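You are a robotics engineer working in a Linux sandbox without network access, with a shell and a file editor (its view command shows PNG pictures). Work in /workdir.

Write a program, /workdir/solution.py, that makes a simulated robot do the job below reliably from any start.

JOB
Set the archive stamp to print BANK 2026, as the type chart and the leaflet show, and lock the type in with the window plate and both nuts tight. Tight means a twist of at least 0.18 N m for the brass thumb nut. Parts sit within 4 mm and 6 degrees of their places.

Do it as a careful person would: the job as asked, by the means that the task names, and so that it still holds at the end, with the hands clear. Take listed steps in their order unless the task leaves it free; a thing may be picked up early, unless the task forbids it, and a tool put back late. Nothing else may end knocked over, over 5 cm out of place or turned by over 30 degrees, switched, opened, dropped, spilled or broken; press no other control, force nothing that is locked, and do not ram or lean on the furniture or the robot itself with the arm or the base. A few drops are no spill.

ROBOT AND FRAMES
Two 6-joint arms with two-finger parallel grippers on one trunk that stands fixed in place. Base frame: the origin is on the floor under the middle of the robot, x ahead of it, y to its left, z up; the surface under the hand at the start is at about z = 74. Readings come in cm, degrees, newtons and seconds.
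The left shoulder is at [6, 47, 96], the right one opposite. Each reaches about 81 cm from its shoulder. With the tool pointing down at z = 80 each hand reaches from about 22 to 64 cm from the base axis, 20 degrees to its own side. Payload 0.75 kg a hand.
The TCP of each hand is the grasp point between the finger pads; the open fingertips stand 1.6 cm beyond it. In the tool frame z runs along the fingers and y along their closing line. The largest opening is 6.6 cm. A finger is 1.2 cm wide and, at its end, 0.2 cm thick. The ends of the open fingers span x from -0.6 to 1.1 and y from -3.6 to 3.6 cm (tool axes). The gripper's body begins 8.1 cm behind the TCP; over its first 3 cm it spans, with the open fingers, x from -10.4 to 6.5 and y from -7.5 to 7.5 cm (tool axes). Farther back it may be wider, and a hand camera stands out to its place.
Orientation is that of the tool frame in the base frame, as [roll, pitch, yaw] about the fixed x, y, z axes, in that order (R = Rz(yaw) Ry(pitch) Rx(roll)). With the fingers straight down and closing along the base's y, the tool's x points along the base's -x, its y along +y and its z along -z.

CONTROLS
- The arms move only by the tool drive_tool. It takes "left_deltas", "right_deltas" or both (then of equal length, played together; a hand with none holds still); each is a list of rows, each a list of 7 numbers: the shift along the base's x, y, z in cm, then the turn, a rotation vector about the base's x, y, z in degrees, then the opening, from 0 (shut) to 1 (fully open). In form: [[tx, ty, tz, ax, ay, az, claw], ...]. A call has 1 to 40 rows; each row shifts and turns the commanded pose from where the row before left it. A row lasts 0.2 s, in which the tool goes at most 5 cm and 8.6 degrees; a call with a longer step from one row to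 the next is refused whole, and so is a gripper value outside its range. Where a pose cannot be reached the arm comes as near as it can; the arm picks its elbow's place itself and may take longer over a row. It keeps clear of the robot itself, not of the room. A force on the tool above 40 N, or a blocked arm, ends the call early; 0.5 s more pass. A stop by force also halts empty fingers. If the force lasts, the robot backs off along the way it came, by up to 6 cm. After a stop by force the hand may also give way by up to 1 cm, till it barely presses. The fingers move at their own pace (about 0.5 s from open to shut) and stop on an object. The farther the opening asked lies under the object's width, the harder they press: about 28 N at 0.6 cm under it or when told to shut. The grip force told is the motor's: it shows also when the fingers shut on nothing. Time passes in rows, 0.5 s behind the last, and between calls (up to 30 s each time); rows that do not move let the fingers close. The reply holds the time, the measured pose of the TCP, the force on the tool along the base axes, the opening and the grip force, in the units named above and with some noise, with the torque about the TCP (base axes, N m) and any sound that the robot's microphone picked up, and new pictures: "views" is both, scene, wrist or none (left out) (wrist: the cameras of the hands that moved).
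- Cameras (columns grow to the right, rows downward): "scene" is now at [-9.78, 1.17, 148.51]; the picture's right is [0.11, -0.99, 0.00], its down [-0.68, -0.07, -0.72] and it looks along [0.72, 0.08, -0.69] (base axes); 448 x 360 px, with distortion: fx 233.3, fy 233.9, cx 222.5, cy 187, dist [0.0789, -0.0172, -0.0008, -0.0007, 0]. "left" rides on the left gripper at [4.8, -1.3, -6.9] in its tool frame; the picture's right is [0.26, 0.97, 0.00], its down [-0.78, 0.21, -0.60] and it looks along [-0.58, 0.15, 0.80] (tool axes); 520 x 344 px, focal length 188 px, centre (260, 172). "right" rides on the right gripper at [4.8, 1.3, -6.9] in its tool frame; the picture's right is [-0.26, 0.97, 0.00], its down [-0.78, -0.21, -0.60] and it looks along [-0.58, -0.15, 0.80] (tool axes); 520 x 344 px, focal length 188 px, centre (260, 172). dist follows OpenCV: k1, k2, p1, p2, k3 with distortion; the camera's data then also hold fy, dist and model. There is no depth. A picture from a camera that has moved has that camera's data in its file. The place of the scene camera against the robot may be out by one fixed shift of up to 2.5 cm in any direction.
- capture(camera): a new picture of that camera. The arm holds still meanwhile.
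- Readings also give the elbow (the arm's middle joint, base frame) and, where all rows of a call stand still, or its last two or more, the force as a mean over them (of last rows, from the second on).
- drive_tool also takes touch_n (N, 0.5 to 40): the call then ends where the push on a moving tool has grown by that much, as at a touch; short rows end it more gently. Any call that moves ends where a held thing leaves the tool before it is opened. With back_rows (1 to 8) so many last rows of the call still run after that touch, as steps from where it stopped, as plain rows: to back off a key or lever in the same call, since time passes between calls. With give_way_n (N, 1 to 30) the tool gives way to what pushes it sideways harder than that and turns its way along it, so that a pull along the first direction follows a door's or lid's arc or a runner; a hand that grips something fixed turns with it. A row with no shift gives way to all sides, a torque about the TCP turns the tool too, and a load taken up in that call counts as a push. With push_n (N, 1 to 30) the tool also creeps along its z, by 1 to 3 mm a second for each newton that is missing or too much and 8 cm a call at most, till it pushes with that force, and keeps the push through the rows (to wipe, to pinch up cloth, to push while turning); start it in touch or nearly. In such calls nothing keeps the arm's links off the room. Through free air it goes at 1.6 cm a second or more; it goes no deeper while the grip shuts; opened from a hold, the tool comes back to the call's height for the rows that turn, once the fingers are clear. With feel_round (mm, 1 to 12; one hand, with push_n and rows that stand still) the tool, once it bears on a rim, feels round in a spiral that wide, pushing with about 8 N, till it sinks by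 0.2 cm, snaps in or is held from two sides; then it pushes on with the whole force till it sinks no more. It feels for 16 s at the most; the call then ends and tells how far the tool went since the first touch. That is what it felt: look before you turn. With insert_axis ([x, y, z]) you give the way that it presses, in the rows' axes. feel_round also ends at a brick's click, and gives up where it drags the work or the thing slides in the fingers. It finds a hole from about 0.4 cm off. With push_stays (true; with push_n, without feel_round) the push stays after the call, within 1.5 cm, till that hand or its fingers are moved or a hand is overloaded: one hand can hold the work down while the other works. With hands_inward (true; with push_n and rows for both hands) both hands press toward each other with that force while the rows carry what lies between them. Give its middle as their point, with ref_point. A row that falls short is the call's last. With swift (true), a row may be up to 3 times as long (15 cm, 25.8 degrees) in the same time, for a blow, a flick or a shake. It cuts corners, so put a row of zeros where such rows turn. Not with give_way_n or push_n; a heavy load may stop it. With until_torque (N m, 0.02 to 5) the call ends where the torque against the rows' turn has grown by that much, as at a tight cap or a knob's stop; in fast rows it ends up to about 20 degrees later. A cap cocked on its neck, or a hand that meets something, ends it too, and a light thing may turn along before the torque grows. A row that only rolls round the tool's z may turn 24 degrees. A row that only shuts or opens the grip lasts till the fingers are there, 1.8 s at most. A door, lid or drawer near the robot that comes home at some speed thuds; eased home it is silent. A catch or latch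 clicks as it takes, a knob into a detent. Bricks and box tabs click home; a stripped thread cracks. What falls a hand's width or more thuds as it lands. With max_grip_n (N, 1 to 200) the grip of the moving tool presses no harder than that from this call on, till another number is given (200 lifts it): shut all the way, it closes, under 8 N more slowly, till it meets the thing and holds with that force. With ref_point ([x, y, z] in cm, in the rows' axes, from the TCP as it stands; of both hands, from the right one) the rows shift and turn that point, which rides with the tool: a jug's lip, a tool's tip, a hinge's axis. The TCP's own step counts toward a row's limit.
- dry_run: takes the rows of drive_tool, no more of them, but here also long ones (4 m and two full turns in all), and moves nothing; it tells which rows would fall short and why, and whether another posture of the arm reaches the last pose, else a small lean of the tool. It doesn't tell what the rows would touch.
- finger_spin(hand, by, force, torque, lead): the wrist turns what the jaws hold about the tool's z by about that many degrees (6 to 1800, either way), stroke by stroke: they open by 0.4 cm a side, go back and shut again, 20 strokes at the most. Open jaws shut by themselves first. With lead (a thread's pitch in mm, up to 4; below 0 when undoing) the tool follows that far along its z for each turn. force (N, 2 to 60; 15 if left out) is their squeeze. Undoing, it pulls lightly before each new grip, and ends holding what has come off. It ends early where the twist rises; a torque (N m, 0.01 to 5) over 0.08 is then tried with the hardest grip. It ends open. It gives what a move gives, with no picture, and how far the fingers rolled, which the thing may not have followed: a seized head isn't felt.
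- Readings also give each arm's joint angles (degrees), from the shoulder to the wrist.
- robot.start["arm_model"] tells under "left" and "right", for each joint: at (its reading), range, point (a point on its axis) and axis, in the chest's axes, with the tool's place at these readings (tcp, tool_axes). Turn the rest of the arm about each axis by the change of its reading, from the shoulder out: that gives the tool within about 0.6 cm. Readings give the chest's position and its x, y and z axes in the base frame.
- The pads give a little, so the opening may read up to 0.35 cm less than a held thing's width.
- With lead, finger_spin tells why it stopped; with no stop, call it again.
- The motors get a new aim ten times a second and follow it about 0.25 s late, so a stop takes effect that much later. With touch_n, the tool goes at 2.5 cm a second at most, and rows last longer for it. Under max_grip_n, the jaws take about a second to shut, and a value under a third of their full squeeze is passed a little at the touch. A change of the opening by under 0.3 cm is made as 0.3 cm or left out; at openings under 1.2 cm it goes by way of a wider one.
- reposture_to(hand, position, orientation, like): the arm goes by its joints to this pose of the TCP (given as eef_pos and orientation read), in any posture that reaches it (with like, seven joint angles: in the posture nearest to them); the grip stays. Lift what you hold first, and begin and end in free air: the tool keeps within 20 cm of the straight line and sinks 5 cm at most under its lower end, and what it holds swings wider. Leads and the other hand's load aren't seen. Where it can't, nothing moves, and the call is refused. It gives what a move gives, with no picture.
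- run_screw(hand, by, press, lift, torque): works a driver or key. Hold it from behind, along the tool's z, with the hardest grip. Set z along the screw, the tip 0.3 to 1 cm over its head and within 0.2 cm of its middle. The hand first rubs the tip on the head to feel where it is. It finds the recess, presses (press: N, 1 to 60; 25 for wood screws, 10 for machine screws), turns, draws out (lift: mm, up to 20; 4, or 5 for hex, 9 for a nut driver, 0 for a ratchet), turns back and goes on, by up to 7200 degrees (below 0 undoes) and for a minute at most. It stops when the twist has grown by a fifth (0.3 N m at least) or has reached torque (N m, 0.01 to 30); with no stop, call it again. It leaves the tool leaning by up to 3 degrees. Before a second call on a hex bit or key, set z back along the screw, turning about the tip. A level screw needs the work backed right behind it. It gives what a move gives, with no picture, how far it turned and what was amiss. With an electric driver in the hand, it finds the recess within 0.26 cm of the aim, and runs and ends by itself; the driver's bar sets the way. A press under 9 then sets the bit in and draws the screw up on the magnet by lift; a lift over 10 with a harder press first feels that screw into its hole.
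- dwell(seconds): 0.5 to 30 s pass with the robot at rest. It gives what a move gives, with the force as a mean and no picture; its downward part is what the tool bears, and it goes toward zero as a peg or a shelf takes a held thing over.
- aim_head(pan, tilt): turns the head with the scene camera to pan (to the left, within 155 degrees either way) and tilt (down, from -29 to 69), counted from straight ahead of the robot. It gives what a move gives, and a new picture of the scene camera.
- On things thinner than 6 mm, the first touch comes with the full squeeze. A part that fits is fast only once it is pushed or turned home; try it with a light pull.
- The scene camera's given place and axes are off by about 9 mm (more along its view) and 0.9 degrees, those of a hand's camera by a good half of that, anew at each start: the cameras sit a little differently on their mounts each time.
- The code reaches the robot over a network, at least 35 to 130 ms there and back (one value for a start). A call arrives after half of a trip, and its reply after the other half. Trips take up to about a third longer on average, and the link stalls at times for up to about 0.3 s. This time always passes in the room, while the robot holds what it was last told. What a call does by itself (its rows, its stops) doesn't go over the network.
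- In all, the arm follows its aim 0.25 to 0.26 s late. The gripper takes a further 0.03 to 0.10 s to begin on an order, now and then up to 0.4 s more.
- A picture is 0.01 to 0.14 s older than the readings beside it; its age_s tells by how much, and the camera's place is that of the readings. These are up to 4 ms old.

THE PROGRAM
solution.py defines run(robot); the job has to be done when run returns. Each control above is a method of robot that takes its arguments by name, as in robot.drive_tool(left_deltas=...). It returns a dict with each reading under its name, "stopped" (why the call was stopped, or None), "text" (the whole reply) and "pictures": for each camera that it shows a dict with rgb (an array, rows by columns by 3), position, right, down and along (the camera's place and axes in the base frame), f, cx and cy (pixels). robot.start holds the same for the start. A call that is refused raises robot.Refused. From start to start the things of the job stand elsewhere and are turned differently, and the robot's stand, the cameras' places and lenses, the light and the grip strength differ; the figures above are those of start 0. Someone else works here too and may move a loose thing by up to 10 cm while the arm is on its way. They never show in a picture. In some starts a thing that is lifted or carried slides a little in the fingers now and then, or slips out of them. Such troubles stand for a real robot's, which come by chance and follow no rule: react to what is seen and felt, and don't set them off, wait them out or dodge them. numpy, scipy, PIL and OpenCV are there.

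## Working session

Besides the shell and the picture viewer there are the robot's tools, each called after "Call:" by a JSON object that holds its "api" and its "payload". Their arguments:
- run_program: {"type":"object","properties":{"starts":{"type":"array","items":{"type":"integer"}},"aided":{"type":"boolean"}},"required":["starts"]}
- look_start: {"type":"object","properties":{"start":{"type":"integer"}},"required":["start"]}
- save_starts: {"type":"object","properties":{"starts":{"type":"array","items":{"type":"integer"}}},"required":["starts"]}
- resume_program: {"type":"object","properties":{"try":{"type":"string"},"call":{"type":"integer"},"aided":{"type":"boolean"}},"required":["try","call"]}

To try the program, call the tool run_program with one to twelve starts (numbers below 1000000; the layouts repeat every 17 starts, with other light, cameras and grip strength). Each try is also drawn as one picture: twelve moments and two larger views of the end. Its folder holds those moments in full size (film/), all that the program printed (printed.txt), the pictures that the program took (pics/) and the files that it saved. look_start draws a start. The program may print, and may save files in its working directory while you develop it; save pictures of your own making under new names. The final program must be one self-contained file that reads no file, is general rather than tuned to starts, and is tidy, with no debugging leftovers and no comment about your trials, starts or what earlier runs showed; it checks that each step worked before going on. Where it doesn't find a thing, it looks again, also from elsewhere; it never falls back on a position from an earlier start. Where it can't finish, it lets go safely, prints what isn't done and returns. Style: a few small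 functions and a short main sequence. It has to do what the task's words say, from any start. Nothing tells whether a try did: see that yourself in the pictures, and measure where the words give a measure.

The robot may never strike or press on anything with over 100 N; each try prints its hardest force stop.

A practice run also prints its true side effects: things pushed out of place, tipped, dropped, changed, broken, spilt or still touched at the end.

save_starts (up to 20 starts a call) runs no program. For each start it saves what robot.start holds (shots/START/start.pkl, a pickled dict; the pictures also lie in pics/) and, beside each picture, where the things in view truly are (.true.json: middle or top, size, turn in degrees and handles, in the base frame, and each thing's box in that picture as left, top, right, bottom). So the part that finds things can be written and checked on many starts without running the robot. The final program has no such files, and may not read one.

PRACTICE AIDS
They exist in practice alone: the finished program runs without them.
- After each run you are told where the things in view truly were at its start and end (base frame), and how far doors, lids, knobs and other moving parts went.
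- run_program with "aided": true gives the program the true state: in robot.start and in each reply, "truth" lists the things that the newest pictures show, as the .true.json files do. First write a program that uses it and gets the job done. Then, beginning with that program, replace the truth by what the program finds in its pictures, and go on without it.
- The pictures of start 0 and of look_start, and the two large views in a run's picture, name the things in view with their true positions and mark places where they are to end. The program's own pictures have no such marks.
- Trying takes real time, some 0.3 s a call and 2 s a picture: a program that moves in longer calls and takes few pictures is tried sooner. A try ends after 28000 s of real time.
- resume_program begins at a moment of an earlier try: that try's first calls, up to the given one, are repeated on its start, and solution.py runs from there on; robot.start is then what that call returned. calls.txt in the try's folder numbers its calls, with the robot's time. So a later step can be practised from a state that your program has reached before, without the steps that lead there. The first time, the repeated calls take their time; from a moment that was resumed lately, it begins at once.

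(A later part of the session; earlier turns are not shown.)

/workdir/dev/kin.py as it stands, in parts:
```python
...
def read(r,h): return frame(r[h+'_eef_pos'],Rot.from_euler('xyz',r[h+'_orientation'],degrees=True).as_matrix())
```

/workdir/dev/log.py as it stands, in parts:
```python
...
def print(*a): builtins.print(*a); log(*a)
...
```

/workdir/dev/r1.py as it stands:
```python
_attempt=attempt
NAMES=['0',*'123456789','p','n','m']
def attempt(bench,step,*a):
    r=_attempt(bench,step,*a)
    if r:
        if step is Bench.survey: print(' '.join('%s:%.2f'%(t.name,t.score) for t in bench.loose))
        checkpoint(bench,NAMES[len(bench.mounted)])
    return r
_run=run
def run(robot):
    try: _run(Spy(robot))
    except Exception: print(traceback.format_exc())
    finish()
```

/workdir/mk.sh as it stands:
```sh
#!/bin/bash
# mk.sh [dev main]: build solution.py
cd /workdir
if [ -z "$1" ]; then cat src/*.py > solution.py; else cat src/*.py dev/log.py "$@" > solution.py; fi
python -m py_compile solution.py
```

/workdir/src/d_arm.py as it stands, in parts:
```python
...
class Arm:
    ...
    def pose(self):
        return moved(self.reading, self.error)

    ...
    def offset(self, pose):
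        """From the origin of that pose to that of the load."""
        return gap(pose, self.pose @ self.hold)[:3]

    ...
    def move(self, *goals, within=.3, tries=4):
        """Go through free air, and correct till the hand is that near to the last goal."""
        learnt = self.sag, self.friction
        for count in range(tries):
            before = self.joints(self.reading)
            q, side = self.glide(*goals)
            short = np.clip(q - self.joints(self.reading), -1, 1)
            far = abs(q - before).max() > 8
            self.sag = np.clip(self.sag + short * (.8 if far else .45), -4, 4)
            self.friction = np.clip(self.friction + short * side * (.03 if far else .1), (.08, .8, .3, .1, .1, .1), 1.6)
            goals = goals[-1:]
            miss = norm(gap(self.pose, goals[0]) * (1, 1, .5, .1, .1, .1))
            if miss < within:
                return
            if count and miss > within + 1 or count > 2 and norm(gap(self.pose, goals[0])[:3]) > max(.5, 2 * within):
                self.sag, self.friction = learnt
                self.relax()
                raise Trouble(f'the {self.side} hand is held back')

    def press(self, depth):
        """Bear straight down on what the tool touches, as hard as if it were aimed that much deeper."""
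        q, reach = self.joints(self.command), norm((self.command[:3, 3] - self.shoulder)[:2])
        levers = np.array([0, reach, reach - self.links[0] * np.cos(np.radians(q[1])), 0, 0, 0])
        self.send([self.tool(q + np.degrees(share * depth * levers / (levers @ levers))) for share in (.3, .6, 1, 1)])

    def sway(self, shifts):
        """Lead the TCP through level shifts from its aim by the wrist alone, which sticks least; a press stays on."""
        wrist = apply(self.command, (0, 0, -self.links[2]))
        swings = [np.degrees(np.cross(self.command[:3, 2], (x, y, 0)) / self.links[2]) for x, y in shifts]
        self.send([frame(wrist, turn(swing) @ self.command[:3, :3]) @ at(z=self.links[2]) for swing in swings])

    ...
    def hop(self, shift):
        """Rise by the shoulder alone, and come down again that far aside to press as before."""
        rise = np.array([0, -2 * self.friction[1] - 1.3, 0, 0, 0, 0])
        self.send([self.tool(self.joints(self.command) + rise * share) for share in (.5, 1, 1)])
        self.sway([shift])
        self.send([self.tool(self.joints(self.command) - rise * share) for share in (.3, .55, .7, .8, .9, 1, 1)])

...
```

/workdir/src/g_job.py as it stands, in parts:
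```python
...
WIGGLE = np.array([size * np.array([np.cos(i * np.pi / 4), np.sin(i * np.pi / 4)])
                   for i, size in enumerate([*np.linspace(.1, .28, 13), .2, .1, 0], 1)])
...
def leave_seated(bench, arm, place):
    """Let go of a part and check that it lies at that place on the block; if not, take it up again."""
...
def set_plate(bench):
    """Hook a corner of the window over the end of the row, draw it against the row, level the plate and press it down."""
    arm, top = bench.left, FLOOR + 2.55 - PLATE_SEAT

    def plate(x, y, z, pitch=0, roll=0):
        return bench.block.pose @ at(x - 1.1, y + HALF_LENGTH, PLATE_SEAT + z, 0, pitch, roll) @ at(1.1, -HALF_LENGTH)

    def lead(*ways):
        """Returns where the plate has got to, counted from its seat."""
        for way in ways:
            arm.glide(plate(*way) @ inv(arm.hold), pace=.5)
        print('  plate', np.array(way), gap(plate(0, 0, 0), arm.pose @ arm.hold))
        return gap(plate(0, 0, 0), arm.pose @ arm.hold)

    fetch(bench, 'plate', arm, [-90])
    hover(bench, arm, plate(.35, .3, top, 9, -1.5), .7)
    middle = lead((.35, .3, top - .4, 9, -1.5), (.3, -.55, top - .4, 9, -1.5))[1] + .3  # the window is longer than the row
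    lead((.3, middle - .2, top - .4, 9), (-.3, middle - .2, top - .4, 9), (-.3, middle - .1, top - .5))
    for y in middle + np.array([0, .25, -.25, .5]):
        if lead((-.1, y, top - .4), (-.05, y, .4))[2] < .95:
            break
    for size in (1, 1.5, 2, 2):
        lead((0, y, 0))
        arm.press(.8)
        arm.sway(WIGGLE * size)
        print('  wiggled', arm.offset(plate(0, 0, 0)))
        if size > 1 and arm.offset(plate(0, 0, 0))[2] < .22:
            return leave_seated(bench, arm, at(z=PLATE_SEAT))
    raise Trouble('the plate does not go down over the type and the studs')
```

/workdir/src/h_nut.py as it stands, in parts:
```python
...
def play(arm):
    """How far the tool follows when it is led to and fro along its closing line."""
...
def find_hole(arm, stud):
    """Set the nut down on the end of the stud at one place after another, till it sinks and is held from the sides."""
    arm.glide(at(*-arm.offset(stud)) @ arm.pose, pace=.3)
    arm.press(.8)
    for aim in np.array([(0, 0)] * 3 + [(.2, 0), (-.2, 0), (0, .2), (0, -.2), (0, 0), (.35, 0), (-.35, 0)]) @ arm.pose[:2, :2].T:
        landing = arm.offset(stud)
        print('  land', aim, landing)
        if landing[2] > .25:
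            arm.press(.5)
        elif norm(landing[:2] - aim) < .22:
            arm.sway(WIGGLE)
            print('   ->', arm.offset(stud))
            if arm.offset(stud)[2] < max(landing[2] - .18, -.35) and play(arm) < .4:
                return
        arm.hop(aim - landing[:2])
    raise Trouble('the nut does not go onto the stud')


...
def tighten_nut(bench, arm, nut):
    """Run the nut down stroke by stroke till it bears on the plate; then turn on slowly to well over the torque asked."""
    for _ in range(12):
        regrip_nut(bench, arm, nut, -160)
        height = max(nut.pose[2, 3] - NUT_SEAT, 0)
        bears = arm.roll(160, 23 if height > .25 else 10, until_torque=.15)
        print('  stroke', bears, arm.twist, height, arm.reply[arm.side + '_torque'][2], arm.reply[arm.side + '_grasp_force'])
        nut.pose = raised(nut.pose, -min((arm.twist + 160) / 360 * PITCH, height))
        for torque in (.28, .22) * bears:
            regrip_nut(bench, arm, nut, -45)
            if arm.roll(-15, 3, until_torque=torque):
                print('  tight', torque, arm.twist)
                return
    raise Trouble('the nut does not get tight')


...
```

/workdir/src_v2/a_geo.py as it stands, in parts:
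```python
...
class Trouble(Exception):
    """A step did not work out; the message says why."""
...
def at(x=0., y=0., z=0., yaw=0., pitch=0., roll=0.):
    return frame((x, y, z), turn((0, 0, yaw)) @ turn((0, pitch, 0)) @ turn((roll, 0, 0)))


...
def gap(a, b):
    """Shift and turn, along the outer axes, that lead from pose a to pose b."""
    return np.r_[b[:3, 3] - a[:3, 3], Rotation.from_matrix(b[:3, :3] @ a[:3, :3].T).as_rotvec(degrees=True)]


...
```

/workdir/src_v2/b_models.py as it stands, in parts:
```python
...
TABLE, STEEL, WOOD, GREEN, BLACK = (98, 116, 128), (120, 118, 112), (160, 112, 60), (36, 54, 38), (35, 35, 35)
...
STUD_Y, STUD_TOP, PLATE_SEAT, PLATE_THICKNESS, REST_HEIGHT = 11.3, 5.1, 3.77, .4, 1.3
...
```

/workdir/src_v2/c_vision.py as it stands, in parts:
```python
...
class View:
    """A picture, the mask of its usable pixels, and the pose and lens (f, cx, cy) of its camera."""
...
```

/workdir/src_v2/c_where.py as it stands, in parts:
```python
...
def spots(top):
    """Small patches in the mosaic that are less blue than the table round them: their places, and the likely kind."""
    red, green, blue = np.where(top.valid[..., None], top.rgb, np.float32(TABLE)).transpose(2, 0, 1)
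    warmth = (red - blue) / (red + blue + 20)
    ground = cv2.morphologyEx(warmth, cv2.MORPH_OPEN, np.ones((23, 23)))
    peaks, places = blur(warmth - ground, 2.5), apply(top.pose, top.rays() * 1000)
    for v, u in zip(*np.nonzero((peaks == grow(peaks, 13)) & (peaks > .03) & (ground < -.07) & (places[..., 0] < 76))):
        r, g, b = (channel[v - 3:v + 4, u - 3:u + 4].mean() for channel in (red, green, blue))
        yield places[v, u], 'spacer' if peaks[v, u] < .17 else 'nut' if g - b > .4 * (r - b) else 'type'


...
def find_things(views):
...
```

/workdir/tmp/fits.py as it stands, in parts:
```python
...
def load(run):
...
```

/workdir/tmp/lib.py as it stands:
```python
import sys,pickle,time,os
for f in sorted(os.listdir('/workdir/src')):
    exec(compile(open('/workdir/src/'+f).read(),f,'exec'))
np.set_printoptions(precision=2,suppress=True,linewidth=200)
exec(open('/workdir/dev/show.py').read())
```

Call:
{"api": "resume_program", "payload": {"try": "022_start10", "call": 371, "aided": true}}

```text
start 10: the program ran to its end; ended at 1122 s after 287 calls; force stops 0; side effects: none; picture: runs/040_start10/film.png
truly, at the start (base frame, cm): letter b type middle [48.8, 36.4, 75.3], turned -120.0 degrees; letter a type middle [30.3, -8.2, 75.3], turned -102.0 degrees; letter n type middle [35.3, 44.3, 75.3], turned -64.0 degrees; letter k type middle [38.1, -17.7, 75.3], turned -94.0 degrees; type spacer middle [32.7, 18.3, 75.0], turned -79.0 degrees; figure two type middle [43.0, -20.1, 75.3], turned -107.0 degrees; figure nought type middle [38.2, 27.2, 75.3], turned -92.0 degrees; figure two type middle [59.3, 41.1, 75.3], turned -73.0 degrees; figure six type middle [42.3, -11.3, 75.3], turned -74.0 degrees; window plate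 middle [56.0, 25.1, 75.5], turned -94.0 degrees; brass thumb nut middle [53.0, 0.0, 74.5], turned 109.0 degrees; brass thumb nut middle [58.2, -22.4, 74.5], turned 98.0 degrees; figure five type middle [43.0, 36.5, 75.3], turned -86.0 degrees; stamp block middle [45.0, 10.0, 76.6], turned -90.0 degrees; letter x type middle [49.0, -16.5, 75.3], turned -97.0 degrees; plate rest middle [56.0, 25.1, 74.6], turned -94.0 degrees
truly, at the end (base frame, cm): letter b type middle [45.0, 3.5, 78.3], turned -90.0 degrees; letter a type middle [45.0, 5.3, 78.3], turned -90.0 degrees; letter n type middle [45.0, 7.2, 78.3], turned -90.0 degrees; figure two type middle [45.0, 11.8, 78.3], turned -90.0 degrees; window plate middle [45.0, 10.0, 78.0], turned -90.0 degrees; brass thumb nut middle [45.1, 21.3, 78.7], turned -37.0 degrees; brass thumb nut middle [45.0, -1.3, 78.7], turned 138.0 degrees; figure five type middle [43.0, 36.5, 75.3], turned -86.0 degrees; plate rest middle [56.0, 25.1, 74.6], turned -94.0 degrees; letter x type middle [49.0, -16.5, 75.3], turned -97.0 degrees; stamp block middle [45.0, 10.0, 76.6], turned -90.0 degrees
e nut does not go onto the stud.
  land [0.00 0.00] [-0.01 0.02 -0.23]
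   -> [-0.01 0.01 -0.27]
  land [0.00 0.00] [-0.03 -0.01 -0.22]
   -> [-0.02 -0.01 -0.25]
  land [0.00 0.00] [0.06 -0.14 0.08]
   -> [-0.00 0.05 -0.35]
  play 0.04123105625617788
  turned 159.46540428108995 [-0.00 0.01 -0.47] [0.05 0.18 -0.63]
  nut 0.76 [-0.00 0.12 0.07] [0.08 0.10 0.09] 2.47
  stroke False 159.39589443169294 0.5799999999999983 0.05 33.7
  nut 0.74 [0.06 0.03 0.04] [0.12 0.09 -0.01] 2.47
  stroke False 159.27983201179632 0.4912789182134105 0.01 33.4
  nut 0.73 [-0.04 0.00 0.04] [-0.03 0.07 -0.05] 2.47
  stroke False 159.18845142482235 0.4025900759879164 0.04 32.8
  nut 0.72 [0.02 -0.02 -0.00] [-0.01 -0.02 -0.05] 2.47
  stroke False 159.56400513650246 0.3139266172588009 0.04 33.4
  nut 0.69 [0.03 0.04 -0.01] [0.02 -0.00 -0.12] 2.47
  stroke False 159.81317125209512 0.2251588380542131 0.04 32.8
  nut 0.68 [0.04 -0.02 0.00] [-0.04 -0.00 -0.16] 2.47
  stroke False 159.45118932001327 0.13632184603974906 0.09 33.2
  nut 0.69 [-0.02 0.02 -0.01] [-0.07 0.07 -0.12] 2.47
  stroke True -129.17407483739638 0.047585404561971245 0.03 32.6
  nut 0.69 [-0.01 -0.13 -0.00] [0.01 0.01 0.02] 2.45
  nut 0.67 [0.10 0.14 0.00] [0.04 -0.00 -0.23] 2.42
  tight 0.22 -40.13908531662673
  brass 4.107331
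  NUT 0.036428048177100436
  brass 1.1763058
  land [0.00 0.00] [-0.12 -0.05 0.13]
   -> [-0.29 0.10 -0.09]
  play 0.01999999999999602
  turned 159.4783301207883 [-0.19 0.24 -0.21] [-0.15 0.02 -0.38]
  nut 0.73 [-0.38 0.06 0.02] [-0.08 -0.21 0.03] 2.47
  stroke False 159.38710696018788 0.5799999999999983 0.0 33.2
  nut 0.69 [0.12 0.07 0.02] [-0.08 0.03 -0.07] 2.47
  stroke False 159.11240174655413 0.4912813591777194 -0.02 33.4
  nut 0.72 [-0.08 -0.00 0.02] [-0.19 0.01 -0.09] 2.4
  stroke False 159.38609866000508 0.40263902535923535 -0.02 33.5
  nut 0.68 [0.06 -0.04 0.01] [-0.10 -0.07 -0.04] 2.47
  stroke False 159.03546645466815 0.3139206646203405 0.05 33.5
  nut 0.66 [0.01 0.02 0.01] [-0.15 0.06 -0.06] 2.47
  stroke False 159.58648712348133 0.225299701716267 -0.02 33.1
  nut 0.68 [-0.04 -0.00 0.01] [-0.18 0.03 -0.02] 2.42
  stroke False 159.6805347085025 0.13652567751529432 0.01 32.7
  nut 0.67 [-0.02 -0.02 0.01] [-0.20 0.01 -0.03] 2.47
  stroke True 77.09539268199612 0.04772552898515414 0.0 32.7
  nut 0.73 [0.25 -0.01 0.02] [0.09 0.06 -0.02] 2.42
  nut 0.77 [0.15 -0.03 0.01] [-0.08 0.07 -0.02] 2.42
  tight 0.22 -40.070547611784605
  brass 3.990823
  NUT 0.10983825493815402
cpu 12 s, pictures 41
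```

```bash
cd /workdir && head -48 runs/040_start10/printed.txt | cut -c1-150; grep -n "STOPPED\|roll -15" runs/040_start10/dev.txt | cut -c1-200
```

```text
  plate [0.30 -0.55 1.38 9.00 -1.50] [0.55 -0.21 1.77 -2.01 8.99 0.46]
  plate [-0.30 -0.01 1.28] [-0.14 0.05 1.42 -0.26 -0.19 0.23]
  plate [-0.05 0.09 0.40] [0.08 -0.07 1.25 -0.25 -0.29 0.04]
  plate [-0.05 0.34 0.40] [0.09 0.03 1.24 -0.44 -0.51 0.04]
  plate [-0.05 -0.16 0.40] [0.14 -0.12 1.22 -0.15 -0.28 0.14]
  plate [-0.05 0.59 0.40] [-0.05 0.48 0.51 -0.28 0.01 0.32]
  plate [0.00 0.59 0.00] [-0.02 0.48 0.20 -0.36 -0.10 0.03]
  wiggled [-0.02 0.53 -0.09]
  plate [0.00 0.59 0.00] [-0.04 0.52 -0.10 -0.07 -0.08 0.23]
  wiggled [-0.05 0.58 -0.07]
SET plate 0.67 [0.05 0.14 -0.11 0.08 -0.06 0.26]
  brass 1.1146884
Trouble: the right hand is held back.
  land [0.00 0.00] [0.08 -0.06 -0.28]
   -> [0.09 -0.07 -0.31]
  land [0.00 0.00] [-0.26 0.09 0.01]
  land [0.00 0.00] [0.06 -0.13 -0.31]
   -> [0.12 -0.12 -0.35]
  land [-0.13 -0.15] [0.05 0.03 -0.01]
  land [0.13 0.15] [-0.27 -0.04 0.01]
  land [-0.15 0.13] [0.17 0.22 -0.01]
  land [0.15 -0.13] [-0.19 0.09 0.00]
  land [0.00 0.00] [0.08 -0.21 -0.35]
  land [-0.23 -0.27] [0.06 -0.00 -0.01]
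  land [0.23 0.27] [-0.19 -0.20 -0.04]
Trouble: the nut does not go onto the stud.
  land [0.00 0.00] [-0.01 0.02 -0.23]
   -> [-0.01 0.01 -0.27]
  land [0.00 0.00] [-0.03 -0.01 -0.22]
   -> [-0.02 -0.01 -0.25]
  land [0.00 0.00] [0.06 -0.14 0.08]
   -> [-0.00 0.05 -0.35]
  play 0.04123105625617788
  turned 159.46540428108995 [-0.00 0.01 -0.47] [0.05 0.18 -0.63]
  nut 0.76 [-0.00 0.12 0.07] [0.08 0.10 0.09] 2.47
  stroke False 159.39589443169294 0.5799999999999983 0.05 33.7
  nut 0.74 [0.06 0.03 0.04] [0.12 0.09 -0.01] 2.47
  stroke False 159.27983201179632 0.4912789182134105 0.01 33.4
  nut 0.73 [-0.04 0.00 0.04] [-0.03 0.07 -0.05] 2.47
  stroke False 159.18845142482235 0.4025900759879164 0.04 32.8
  nut 0.72 [0.02 -0.02 -0.00] [-0.01 -0.02 -0.05] 2.47
  stroke False 159.56400513650246 0.3139266172588009 0.04 33.4
  nut 0.69 [0.03 0.04 -0.01] [0.02 -0.00 -0.12] 2.47
  stroke False 159.81317125209512 0.2251588380542131 0.04 32.8
  nut 0.68 [0.04 -0.02 0.00] [-0.04 -0.00 -0.16] 2.47
  stroke False 159.45118932001327 0.13632184603974906 0.09 33.2
  nut 0.69 [-0.02 0.02 -0.01] [-0.07 0.07 -0.12] 2.47
  stroke True -129.17407483739638 0.047585404561971245 0.03 32.6
179:[537] drive_tool STOPPED stopped in row 4 (right hand): the torque grew by the amount asked; the commanded pose is now the measured one ] | stopped in row 4 (right hand): the torque grew by the am
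188:[543]    roll -15 {'until_torque': 0.28} -> False -16.5 Tz 0.34 w 2.4 [45.31 -1.23 79.99]
195:[551] drive_tool STOPPED stopped in row 3 (right hand): the torque grew by the amount asked; the commanded pose is now the measured one ] | stopped in row 3 (right hand): the torque grew by the am
196:[552]    roll -15 {'until_torque': 0.22} -> True -40.1 Tz 0.06 w 2.42 [45.36 -0.98 80.30]
310:[638] drive_tool STOPPED stopped in row 26 (left hand): the torque grew by the amount asked; the commanded pose is now the measured one ] | stopped in row 26 (left hand): the torque grew by the am
319:[644]    roll -15 {'until_torque': 0.28} -> False -16.1 Tz 0.28 w 2.35 [43.50 21.73 80.05]
326:[650] drive_tool STOPPED stopped in row 3 (left hand): the torque grew by the amount asked; the commanded pose is now the measured one ] | stopped in row 3 (left hand): the torque grew by the amou
327:[651]    roll -15 {'until_torque': 0.22} -> True -40.1 Tz 0.05 w 2.45 [43.90 21.56 80.10]
```

View /workdir/runs/040_start10/film.png

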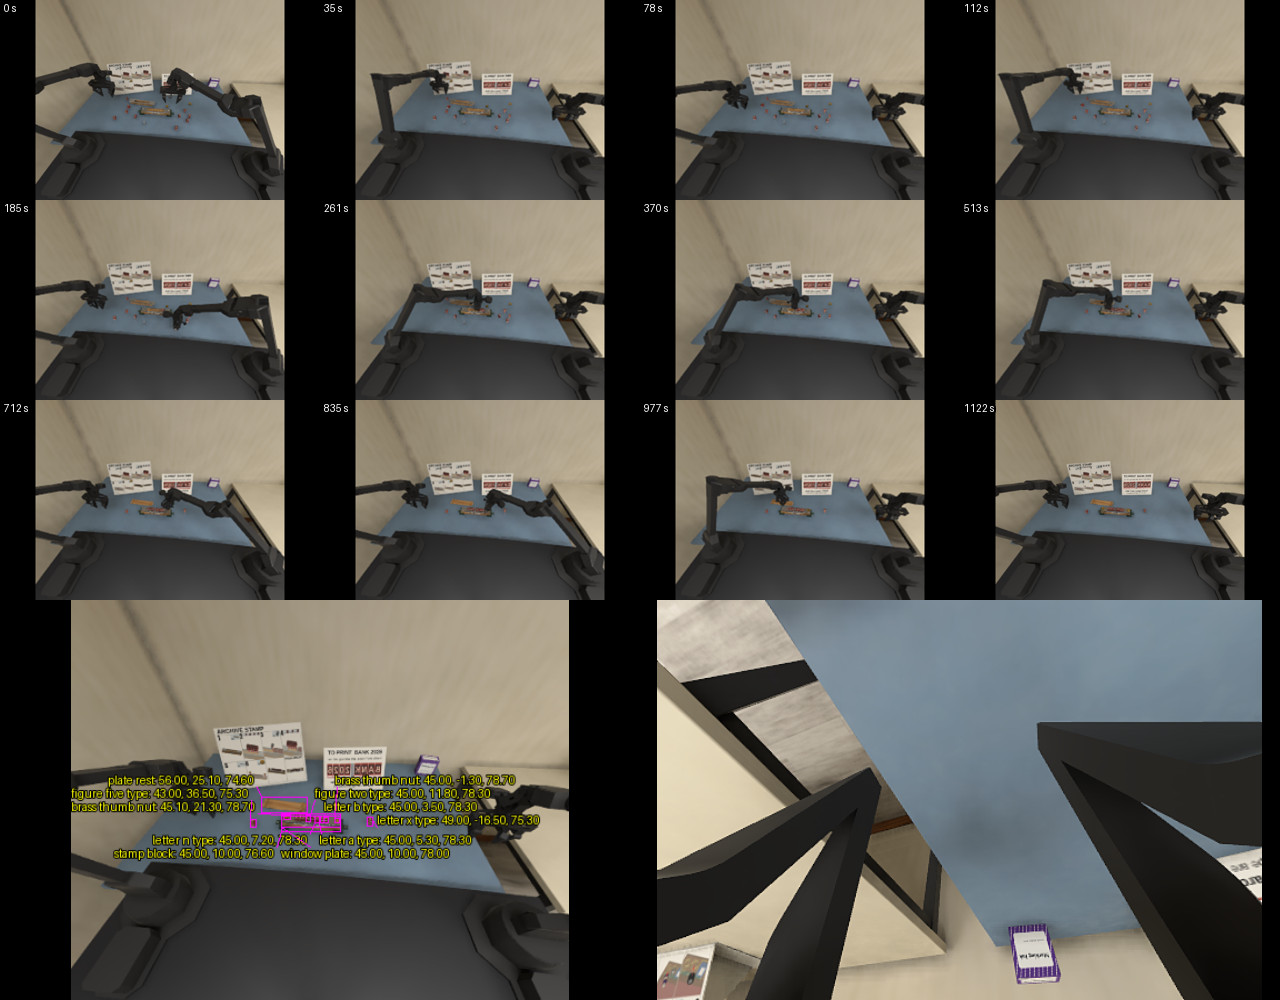

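```bash
cd /workdir && grep -n -B14 "held back" runs/040_start10/dev.txt | cut -c1-190; head -32 runs/040_start10/dev.txt | cut -c1-130; cat tmp/fits.py
```

```text
66-[414]   r to [58.20 -21.73 79.45] off [0.17 -0.00 -0.08 -0.20 0.05 -0.05] w 4.18 sag [-0.01 -0.90 -1.40 -0.09 0.46 -0.06] fr [0.12 1.06 0.52 0.10 0.24 0.22]
67-[415]    fit nut 0.91 [0.20 -0.01 0.08 0.25 0.22 -1.11]
68-[415]    error r [0.44 0.83 -0.28 0.79 0.99 4.04]
69-[416]   r to [58.64 -21.75 75.95] off [0.06 0.05 0.11 0.25 -0.18 0.00] w 4.18 sag [0.01 -1.16 -0.97 -0.03 0.22 -0.08] fr [0.13 1.00 0.43 0.10 0.30 0.22]
70-[417]    grip 0 2.42
71-[418]   r to [58.85 -21.62 79.55] off [-0.16 -0.16 -0.80 -0.49 0.51 -0.13] w 2.42 sag [0.02 -1.09 -1.01 -0.09 0.32 -0.04] fr [0.12 1.02 0.44 0.10 0.28 0.22]
72-[420]   r to [45.63 -0.71 84.24] off [0.06 0.02 0.11 0.13 -0.09 -0.02] w 2.42 sag [0.02 -1.43 -1.06 0.00 0.39 -0.14] fr [0.12 1.09 0.45 0.11 0.29 0.24]
73-[421]    fit block 0.84 [0.05 0.05 -0.09 -0.36 -0.47 -0.12]
74-[421]    error r [0.52 0.66 -0.18 1.62 1.63 4.16]
75-[421]    fit nut 0.70 [0.18 -0.01 -0.02 0.01 0.90 0.05]
76-[422]   r to [45.49 -0.86 81.96] off [-0.01 -0.01 -0.29 -0.48 0.04 0.25] w 2.42 sag [0.05 -1.40 -0.94 -0.00 0.38 -0.12] fr [0.12 1.10 0.45 0.11 0.29 0.24]
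77-[423]   r to [45.49 -0.86 81.96] off [-0.05 0.03 -0.27 -0.36 0.20 0.07] w 2.42 sag [0.02 -1.71 -0.58 0.10 0.14 -0.05] fr [0.12 1.16 0.53 0.10 0.34 0.25]
78-[424]   r to [45.49 -0.86 81.96] off [-0.14 -0.05 -0.17 -0.23 0.22 -0.23] w 2.42 sag [-0.02 -2.02 -0.21 0.12 -0.11 -0.05] fr [0.12 1.23 0.61 0.10 0.40 0.25]
79-[425]   r to [45.49 -0.86 81.96] off [0.16 0.37 0.46 1.06 -0.61 0.13] w 2.42 sag [-0.05 -2.04 -0.31 0.11 -0.13 -0.19] fr [0.13 1.24 0.59 0.10 0.40 0.22]
80:[426] Trouble: the right hand is held back.
[372]   l to [55.00 27.40 84.10] off [-0.17 0.25 0.07 0.25 0.19 -0.22] w 6.19 sag [-0.19 -1.47 -0.75 0.17 0.38 -0.12] fr [0.11 1.1
[373]    fit plate 0.64 [0.36 0.35 0.11 -0.20 -1.66 0.44]
[373]    error l [-0.53 0.12 -0.46 -0.27 -0.44 -0.13]
[374]   l to [55.34 27.75 80.10] off [-0.04 -0.01 0.06 0.13 -0.14 0.33] w 6.19 sag [-0.29 -1.15 -1.24 0.03 0.33 -0.36] fr [0.10 1.
[375]    fit plate 0.79 [0.14 -0.01 -0.21 -0.86 0.60 0.09]
[375]    error l [-0.58 0.04 -0.21 0.60 -1.04 -0.14]
[376]   l to [55.47 27.74 76.60] off [-0.01 -0.20 -0.05 -0.31 -0.25 0.03] w 6.19 sag [-0.25 -1.06 -1.35 -0.05 0.39 -0.14] fr [0.11
[377]   l to [55.47 27.74 76.60] off [-0.09 0.07 -0.31 -0.02 0.26 0.03] w 6.19 sag [-0.19 -1.03 -1.46 0.06 0.62 -0.12] fr [0.12 1.
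[378]   l to [55.47 27.74 76.60] off [0.31 -0.03 0.23 -0.01 -0.14 0.03] w 6.19 sag [-0.22 -1.16 -1.51 0.11 0.69 -0.16] fr [0.12 1.
[379]   l to [55.47 27.74 76.60] off [0.03 -0.13 -0.11 -0.01 -0.24 -0.07] w 6.19 sag [-0.25 -1.30 -1.06 0.09 0.40 -0.16] fr [0.12 
[380]    grip 0 4.51
[381]   l to [55.46 27.57 80.03] off [-0.10 0.02 -0.31 0.10 0.40 -0.10] w 4.51 sag [-0.18 -1.35 -1.07 0.05 0.57 -0.11] fr [0.10 1.
[382]   l to [45.01 12.97 83.72] off [-0.14 -0.06 0.12 0.01 -0.04 0.08] w 4.51 sag [-0.19 -1.51 -1.03 0.08 0.51 -0.17] fr [0.10 1.
[383]    fit block 0.90 [-0.13 0.00 0.06 1.04 0.17 -0.49]
[383]    error l [-0.52 0.23 -0.32 -0.42 -1.28 0.36]
[383]    fit plate 0.78 [-0.00 0.11 -0.08 2.01 -0.27 0.01]
[384]   l to [45.03 12.91 81.43] off [-0.01 0.09 0.02 0.18 -0.18 -0.35] w 4.51 sag [-0.06 -1.29 -1.26 0.07 0.56 0.01] fr [0.10 1.2
[385]    fit block 0.82 [0.04 0.00 0.04 0.16 0.14 0.06]
[385]    error l [-0.58 0.24 -0.36 -0.57 -1.43 0.31]
[385]    fit plate 0.81 [0.00 0.05 0.00 0.08 -0.05 -0.02]
[386]   l to [45.03 12.86 80.33] off [0.08 -0.05 0.37 -0.20 -0.31 -0.15] w 4.51 sag [-0.05 -1.22 -1.36 -0.06 0.59 -0.09] fr [0.10 
[387]   l to [45.04 12.01 80.33] off [0.18 0.31 0.38 0.15 0.13 0.33] w 4.51 sag [-0.05 -1.22 -1.36 -0.06 0.59 -0.09] fr [0.10 1.25
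[387]   plate [0.30 -0.55 1.38 9.00 -1.50] [0.55 -0.21 1.77 -2.01 8.99 0.46]
[388]   l to [44.99 12.41 80.19] off [0.21 -0.07 0.49 -0.37 -0.60 0.62] w 4.51 sag [-0.05 -1.22 -1.36 -0.06 0.59 -0.09] fr [0.10 1
[389]   l to [44.39 12.37 80.19] off [0.22 0.08 0.27 -0.28 -0.40 0.21] w 4.51 sag [-0.05 -1.22 -1.36 -0.06 0.59 -0.09] fr [0.10 1.
[390]   l to [44.21 12.46 80.28] off [0.14 0.08 0.13 -0.26 -0.19 0.23] w 4.51 sag [-0.05 -1.22 -1.36 -0.06 0.59 -0.09] fr [0.10 1.
[390]   plate [-0.30 -0.01 1.28] [-0.14 0.05 1.42 -0.26 -0.19 0.23]
[391]   l to [44.40 12.57 80.38] off [-0.02 -0.04 0.08 -0.07 -0.08 0.23] w 4.51 sag [-0.05 -1.22 -1.36 -0.06 0.59 -0.09] fr [0.10 
[392]   l to [44.45 12.58 79.40] off [0.13 -0.15 0.84 -0.25 -0.29 0.04] w 4.51 sag [-0.05 -1.22 -1.36 -0.06 0.59 -0.09] fr [0.10 1
[392]   plate [-0.05 0.09 0.40] [0.08 -0.07 1.25 -0.25 -0.29 0.04]
[393]   l to [44.38 12.82 80.38] off [0.04 -0.18 -0.11 -0.07 -0.08 0.03] w 4.51 sag [-0.05 -1.22 -1.36 -0.06 0.59 -0.09] fr [0.10 
[394]   l to [44.43 12.83 79.40] off [0.15 -0.29 0.82 -0.44 -0.51 0.04] w 4.51 sag [-0.05 -1.22 -1.36 -0.06 0.59 -0.09] fr [0.10 1
exec(open('/workdir/tmp/lib.py').read())
BM={}
def load(run):
    F=pickle.load(open(f'runs/{run}/fits.pkl','rb'))
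    for f in F:
        f['view']=View(np.float32(f['rgb']),np.unpackbits(f['valid'])[:344*520].reshape(344,520)>0,f['pose'],f['lens'])
        key=tuple((n,p.tobytes()) for n,p in f.get('mounts',[]))
        if key not in BM: BM[key]=Model(block_faces()+sum([placed(MODELS[n].faces,p) for n,p in f.get('mounts',[])],[]))
        get=lambda n: BM[key] if n=='block' else MODELS[n]
        f['model']=get(f['name']); f['oth']=[(get(n),p) for n,p in f['others']]
    return F
if __name__=='__main__' and len(sys.argv)>2:
    F=load(sys.argv[1]); ims=[]
    for n in sys.argv[2:]:
        f=[f for f in F if f['n']==int(n)][-1]
        ims.append(overlay(f['view'],[(f['model'],f['out'])]+f['oth'],2)[:480,120:920])
    sheet(ims,'tmp/a.png')
```

```bash
cd /workdir && cat tmp/lib.py dev/show.py && python tmp/fits.py 040_start10 383 385 && sed -n 33,58p runs/040_start10/dev.txt | cut -c1-130
```

```text
import sys,pickle,time,os
for f in sorted(os.listdir('/workdir/src')):
    exec(compile(open('/workdir/src/'+f).read(),f,'exec'))
np.set_printoptions(precision=2,suppress=True,linewidth=200)
exec(open('/workdir/dev/show.py').read())
def overlay(view,bodies,s=2):
    ids,_=view.draw(bodies,s)
    im=cv2.resize(np.clip(view.rgb*1.2,0,255).astype(np.uint8)[...,::-1],None,fx=s,fy=s,interpolation=cv2.INTER_CUBIC)
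    e=(ids!=np.roll(ids,1,0))|(ids!=np.roll(ids,1,1)); im[e]=im[e]*.4+np.array([0,150,0])
    bad=cv2.resize((~view.valid).astype(np.uint8),None,fx=s,fy=s,interpolation=0)>0; im[bad]=im[bad]*.7+(40,0,40)
    return im
def sheet(ims,out,W=1600):
    h=max(i.shape[0] for i in ims); w=max(i.shape[1] for i in ims)
    nc=max(1,min(len(ims),W//w)); nr=-(-len(ims)//nc); M=np.zeros((nr*h,nc*w,3),np.uint8)
    for k,i in enumerate(ims): M[k//nc*h:k//nc*h+i.shape[0],k%nc*w:k%nc*w+i.shape[1]]=i
    cv2.imwrite(out,M)
[394]   plate [-0.05 0.34 0.40] [0.09 0.03 1.24 -0.44 -0.51 0.04]
[395]   l to [44.42 12.32 80.38] off [0.07 0.16 -0.11 -0.16 -0.18 0.23] w 4.51 sag [-0.05 -1.22 -1.36 -0.06 0.59 -0.09] fr [0.10 1
[396]   l to [44.47 12.33 79.40] off [0.16 0.04 0.82 -0.15 -0.28 0.14] w 4.51 sag [-0.05 -1.22 -1.36 -0.06 0.59 -0.09] fr [0.10 1.
[396]   plate [-0.05 -0.16 0.40] [0.14 -0.12 1.22 -0.15 -0.28 0.14]
[397]   l to [44.37 13.07 80.38] off [-0.01 -0.04 0.06 -0.36 -0.20 0.23] w 4.51 sag [-0.05 -1.22 -1.36 -0.06 0.59 -0.09] fr [0.10 
[398]   l to [44.42 13.07 79.40] off [0.03 -0.10 0.10 -0.28 0.01 0.32] w 4.51 sag [-0.05 -1.22 -1.36 -0.06 0.59 -0.09] fr [0.10 1.
[398]   plate [-0.05 0.59 0.40] [-0.05 0.48 0.51 -0.28 0.01 0.32]
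[399]   l to [44.47 13.08 79.00] off [0.02 -0.10 0.19 -0.36 -0.10 0.03] w 4.51 sag [-0.05 -1.22 -1.36 -0.06 0.59 -0.09] fr [0.10 1
[399]   plate [0.00 0.59 0.00] [-0.02 0.48 0.20 -0.36 -0.10 0.03]
[401]   wiggled [-0.02 0.53 -0.09]
[402]   l to [44.47 13.08 79.00] off [-0.01 -0.07 -0.10 -0.07 -0.08 0.23] w 4.51 sag [-0.05 -1.22 -1.36 -0.06 0.59 -0.09] fr [0.10
[402]   plate [0.00 0.59 0.00] [-0.04 0.52 -0.10 -0.07 -0.08 0.23]
[404]   wiggled [-0.05 0.58 -0.07]
[406]    grip 5.91 5.9
[407]   l to [44.47 13.21 82.95] off [0.15 -0.08 0.16 -0.19 -0.12 -0.00] w 5.9 sag [-0.05 -1.22 -1.36 -0.06 0.59 -0.09] fr [0.10 1
[408]    fit block 0.85 [-0.10 0.25 -0.05 -0.33 -0.01 0.38]
[408]    error l [-0.44 -0.05 -0.30 -0.25 -1.40 -0.08]
[408]    fit plate 0.67 [0.06 0.14 -0.11 0.07 -0.07 0.26]
[408]    fit plate 0.67 [0.08 0.05 -0.07 0.98 -0.07 -0.05]
[408]    fit plate 0.66 [0.10 0.14 -0.32 1.35 -0.07 0.11]
[408]    fit plate 0.62 [0.15 0.10 -0.35 -1.65 -0.11 0.47]
[408]    fit plate 0.63 [0.03 0.04 -0.19 0.04 0.05 -0.01]
[408] SET plate 0.67 [0.05 0.14 -0.11 0.08 -0.06 0.26]
[408] CHECKPOINT p
[409]   l to [32.01 46.99 91.00] off [0.24 -0.00 0.81 -0.05 -1.70 0.12] w 5.9 sag [-0.08 -1.25 -1.16 -0.02 0.51 -0.13] fr [0.10 1.
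[410]   r to [45.46 -0.91 84.10] off [0.16 -0.23 -0.67 -0.23 0.42 0.16] w 3.26 sag [-0.20 -0.67 -0.80 0.11 -0.02 -0.34] fr [0.11 1
```

View /workdir/tmp/a.png

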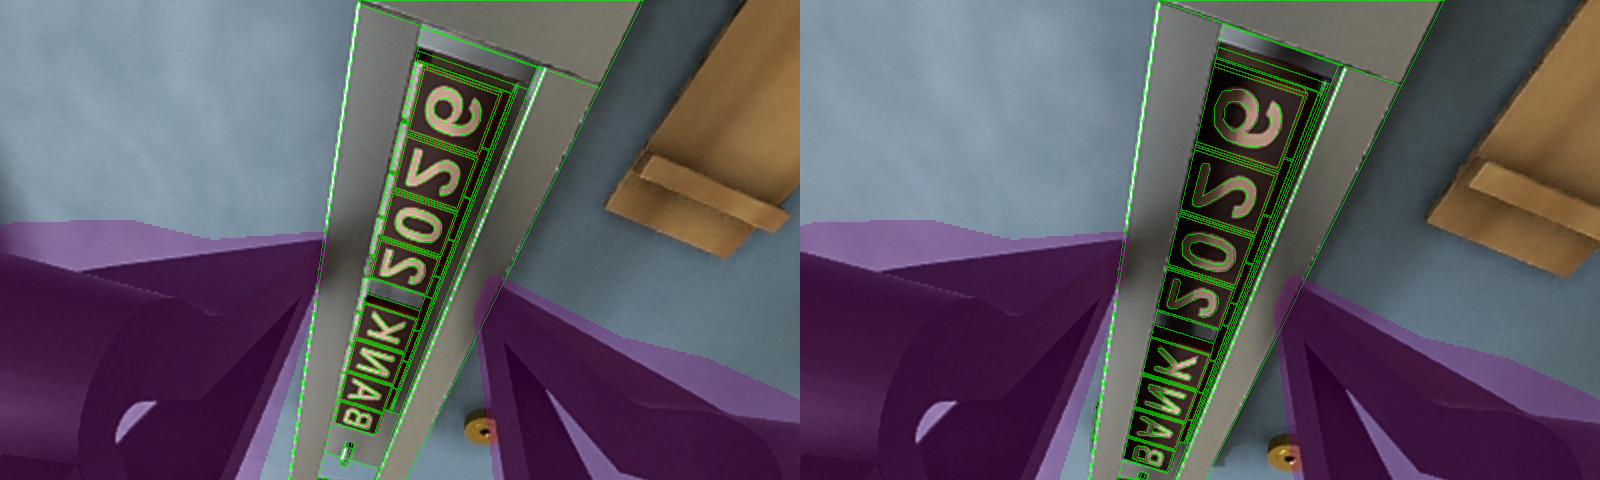

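```bash
cd /workdir && cat > tmp/sub.py <<'EOF'
def sub(path, old, new, count=1):
    s=open(path).read(); assert old in s, (path, old); open(path,'w').write(s.replace(old,new,count))
EOF
python - <<'EOF'
exec(open('/workdir/tmp/sub.py').read())
sub('src/d_arm.py','''        learnt = self.sag, self.friction
''','''        learnt, nearest = (self.sag, self.friction), np.inf
''')
sub('src/d_arm.py','''            if count and miss > within + 1 or count > 2 and norm(gap(self.pose, goals[0])[:3]) > max(.5, 2 * within):
''','''            nearest = min(nearest, norm(gap(self.pose, goals[0])[:3]))
            if count and miss > within + 1 or count > 2 and nearest > max(.5, 2 * within):
''')
s=open('src/g_job.py').read()
a=s.index("    for y in middle + np.array([0, .25"); b=s.index("    raise Trouble('the plate does not go down")
s=s[:a]+'''    heights = [top]
    for aside in (0, 0, .25, -.25, .5, 0, .25, -.25):
        x, y, z = arm.offset(plate(0, 0, 0))
        if z > .95:
            lead((-.1, middle + aside, top - .4), (-.05, middle + aside, 1))
        else:
            lead((x, y, max(z - .3, 0)))
        arm.press(.8)
        arm.sway(WIGGLE * 1.5)
        heights.append(arm.offset(plate(0, 0, 0))[2])
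        print('  wiggled', arm.offset(plate(0, 0, 0)))
        if max(heights[-2:]) < .22:
            return leave_seated(bench, arm, at(z=PLATE_SEAT))
'''+s[b:]
open('src/g_job.py','w').write(s)
s=open('src/h_nut.py').read()
a=s.index("    for aim in np.array([(0, 0)] * 3"); b=s.index("    raise Trouble('the nut does not go onto")
s=s[:a]+'''    aims = np.array([(0, 0)] * 4 + [(.2, 0), (-.2, 0), (0, .2), (0, -.2), (0, 0), (.35, 0), (-.35, 0), (0, 0)]) @ arm.pose[:2, :2].T
    for aim, following in zip(aims, aims[1:]):
        landing = arm.offset(stud)
        print('  land', aim, landing)
        if landing[2] > .25:
            arm.press(.5)
        elif landing[2] < -.2 or norm(landing[:2] - aim) < .22:
            arm.sway(WIGGLE)
            print('   ->', arm.offset(stud))
            if arm.offset(stud)[2] < max(landing[2], 0) - .15 and play(arm) < .4:
                return
        arm.hop(following - aim + .8 * (aim - landing[:2]))
'''+s[b:]
open('src/h_nut.py','w').write(s)
sub('src/h_nut.py','(.28, .22) * bears','(.27, .21) * bears')
sub('src/c_where.py','''    red, green, blue = np.where(top.valid[..., None], top.rgb, np.float32(TABLE)).transpose(2, 0, 1)
''','''    red, green, blue = np.where(top.valid[..., None], top.rgb, np.float32(TABLE)).transpose(2, 0, 1)
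''')
EOF
grep -h -A2 RuntimeWarning runs/0[23]*/printed.txt | head -6; ./mk.sh dev/r1.py
```

```text
solution.py:456: RuntimeWarning: Mean of empty slice.
  r, g, b = (channel[v - 3:v + 4, u - 3:u + 4].mean() for channel in (red, green, blue))
numpy/_core/_methods.py:144: RuntimeWarning: invalid value encountered in divide
  ret = ret.dtype.type(ret / rcount)
  above -0.17
--
```

```bash
cd /workdir && python - <<'EOF'
exec(open('/workdir/tmp/sub.py').read())
sub('src/c_where.py','''        r, g, b = (channel[v - 3:v + 4, u - 3:u + 4].mean() for channel in (red, green, blue))
''','''        r, g, b = cv2.getRectSubPix(top.rgb, (7, 7), (int(u), int(v))).mean((0, 1))
''')
EOF
cat > tmp/t.py <<'EOF'
exec(open('/workdir/tmp/lib.py').read())
import glob
p=sorted(glob.glob('/workdir/runs/022_start10/survey*.pkl'))[0]
V=[View(np.float32(a),b,c,d) for a,b,c,d in pickle.load(open(p,'rb'))]
t=time.time(); T=find_things(V); print(time.time()-t,[(t.name,round(t.score,2)) for t in T])
EOF
python tmp/t.py; ./mk.sh dev/r1.py
```

```text
6.6973607540130615 [('block', 0.35), ('plate', 0.5), ('spacer', np.float64(0.12)), ('spacer', np.float64(0.03)), ('spacer', np.float64(0.36)), ('spacer', np.float64(0.06)), ('spacer', np.float64(0.1)), ('spacer', np.float64(0.09)), ('N', np.float64(0.85)), ('2', np.float64(0.86)), ('spacer', np.float64(0.08)), ('B', np.float64(0.85)), ('5', np.float64(0.83)), ('spacer', np.float64(0.11)), ('spacer', np.float64(0.08)), ('spacer', np.float64(0.45)), ('spacer', np.float64(0.31)), ('0', np.float64(0.84)), ('spacer', np.float64(0.08)), ('spacer', np.float64(0.48)), ('spacer', np.float64(0.78)), ('spacer', np.float64(0.39)), ('spacer', np.float64(0.37)), ('spacer', np.float64(0.4)), ('nut', np.float64(0.91)), ('A', np.float64(0.82)), ('spacer', np.float64(0.09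)), ('6', np.float64(0.79)), ('X', np.float64(0.85)), ('K', np.float64(0.85)), ('spacer', np.float64(0.1)), ('2', np.float64(0.85)), ('nut', np.float64(0.94)), ('spacer', np.float64(0.09)), ('spacer', np.float64(0.12)), ('spacer', np.float64(0.08)), ('spacer', np.float64(0.1)), ('spacer', np.float64(0.15))]
```

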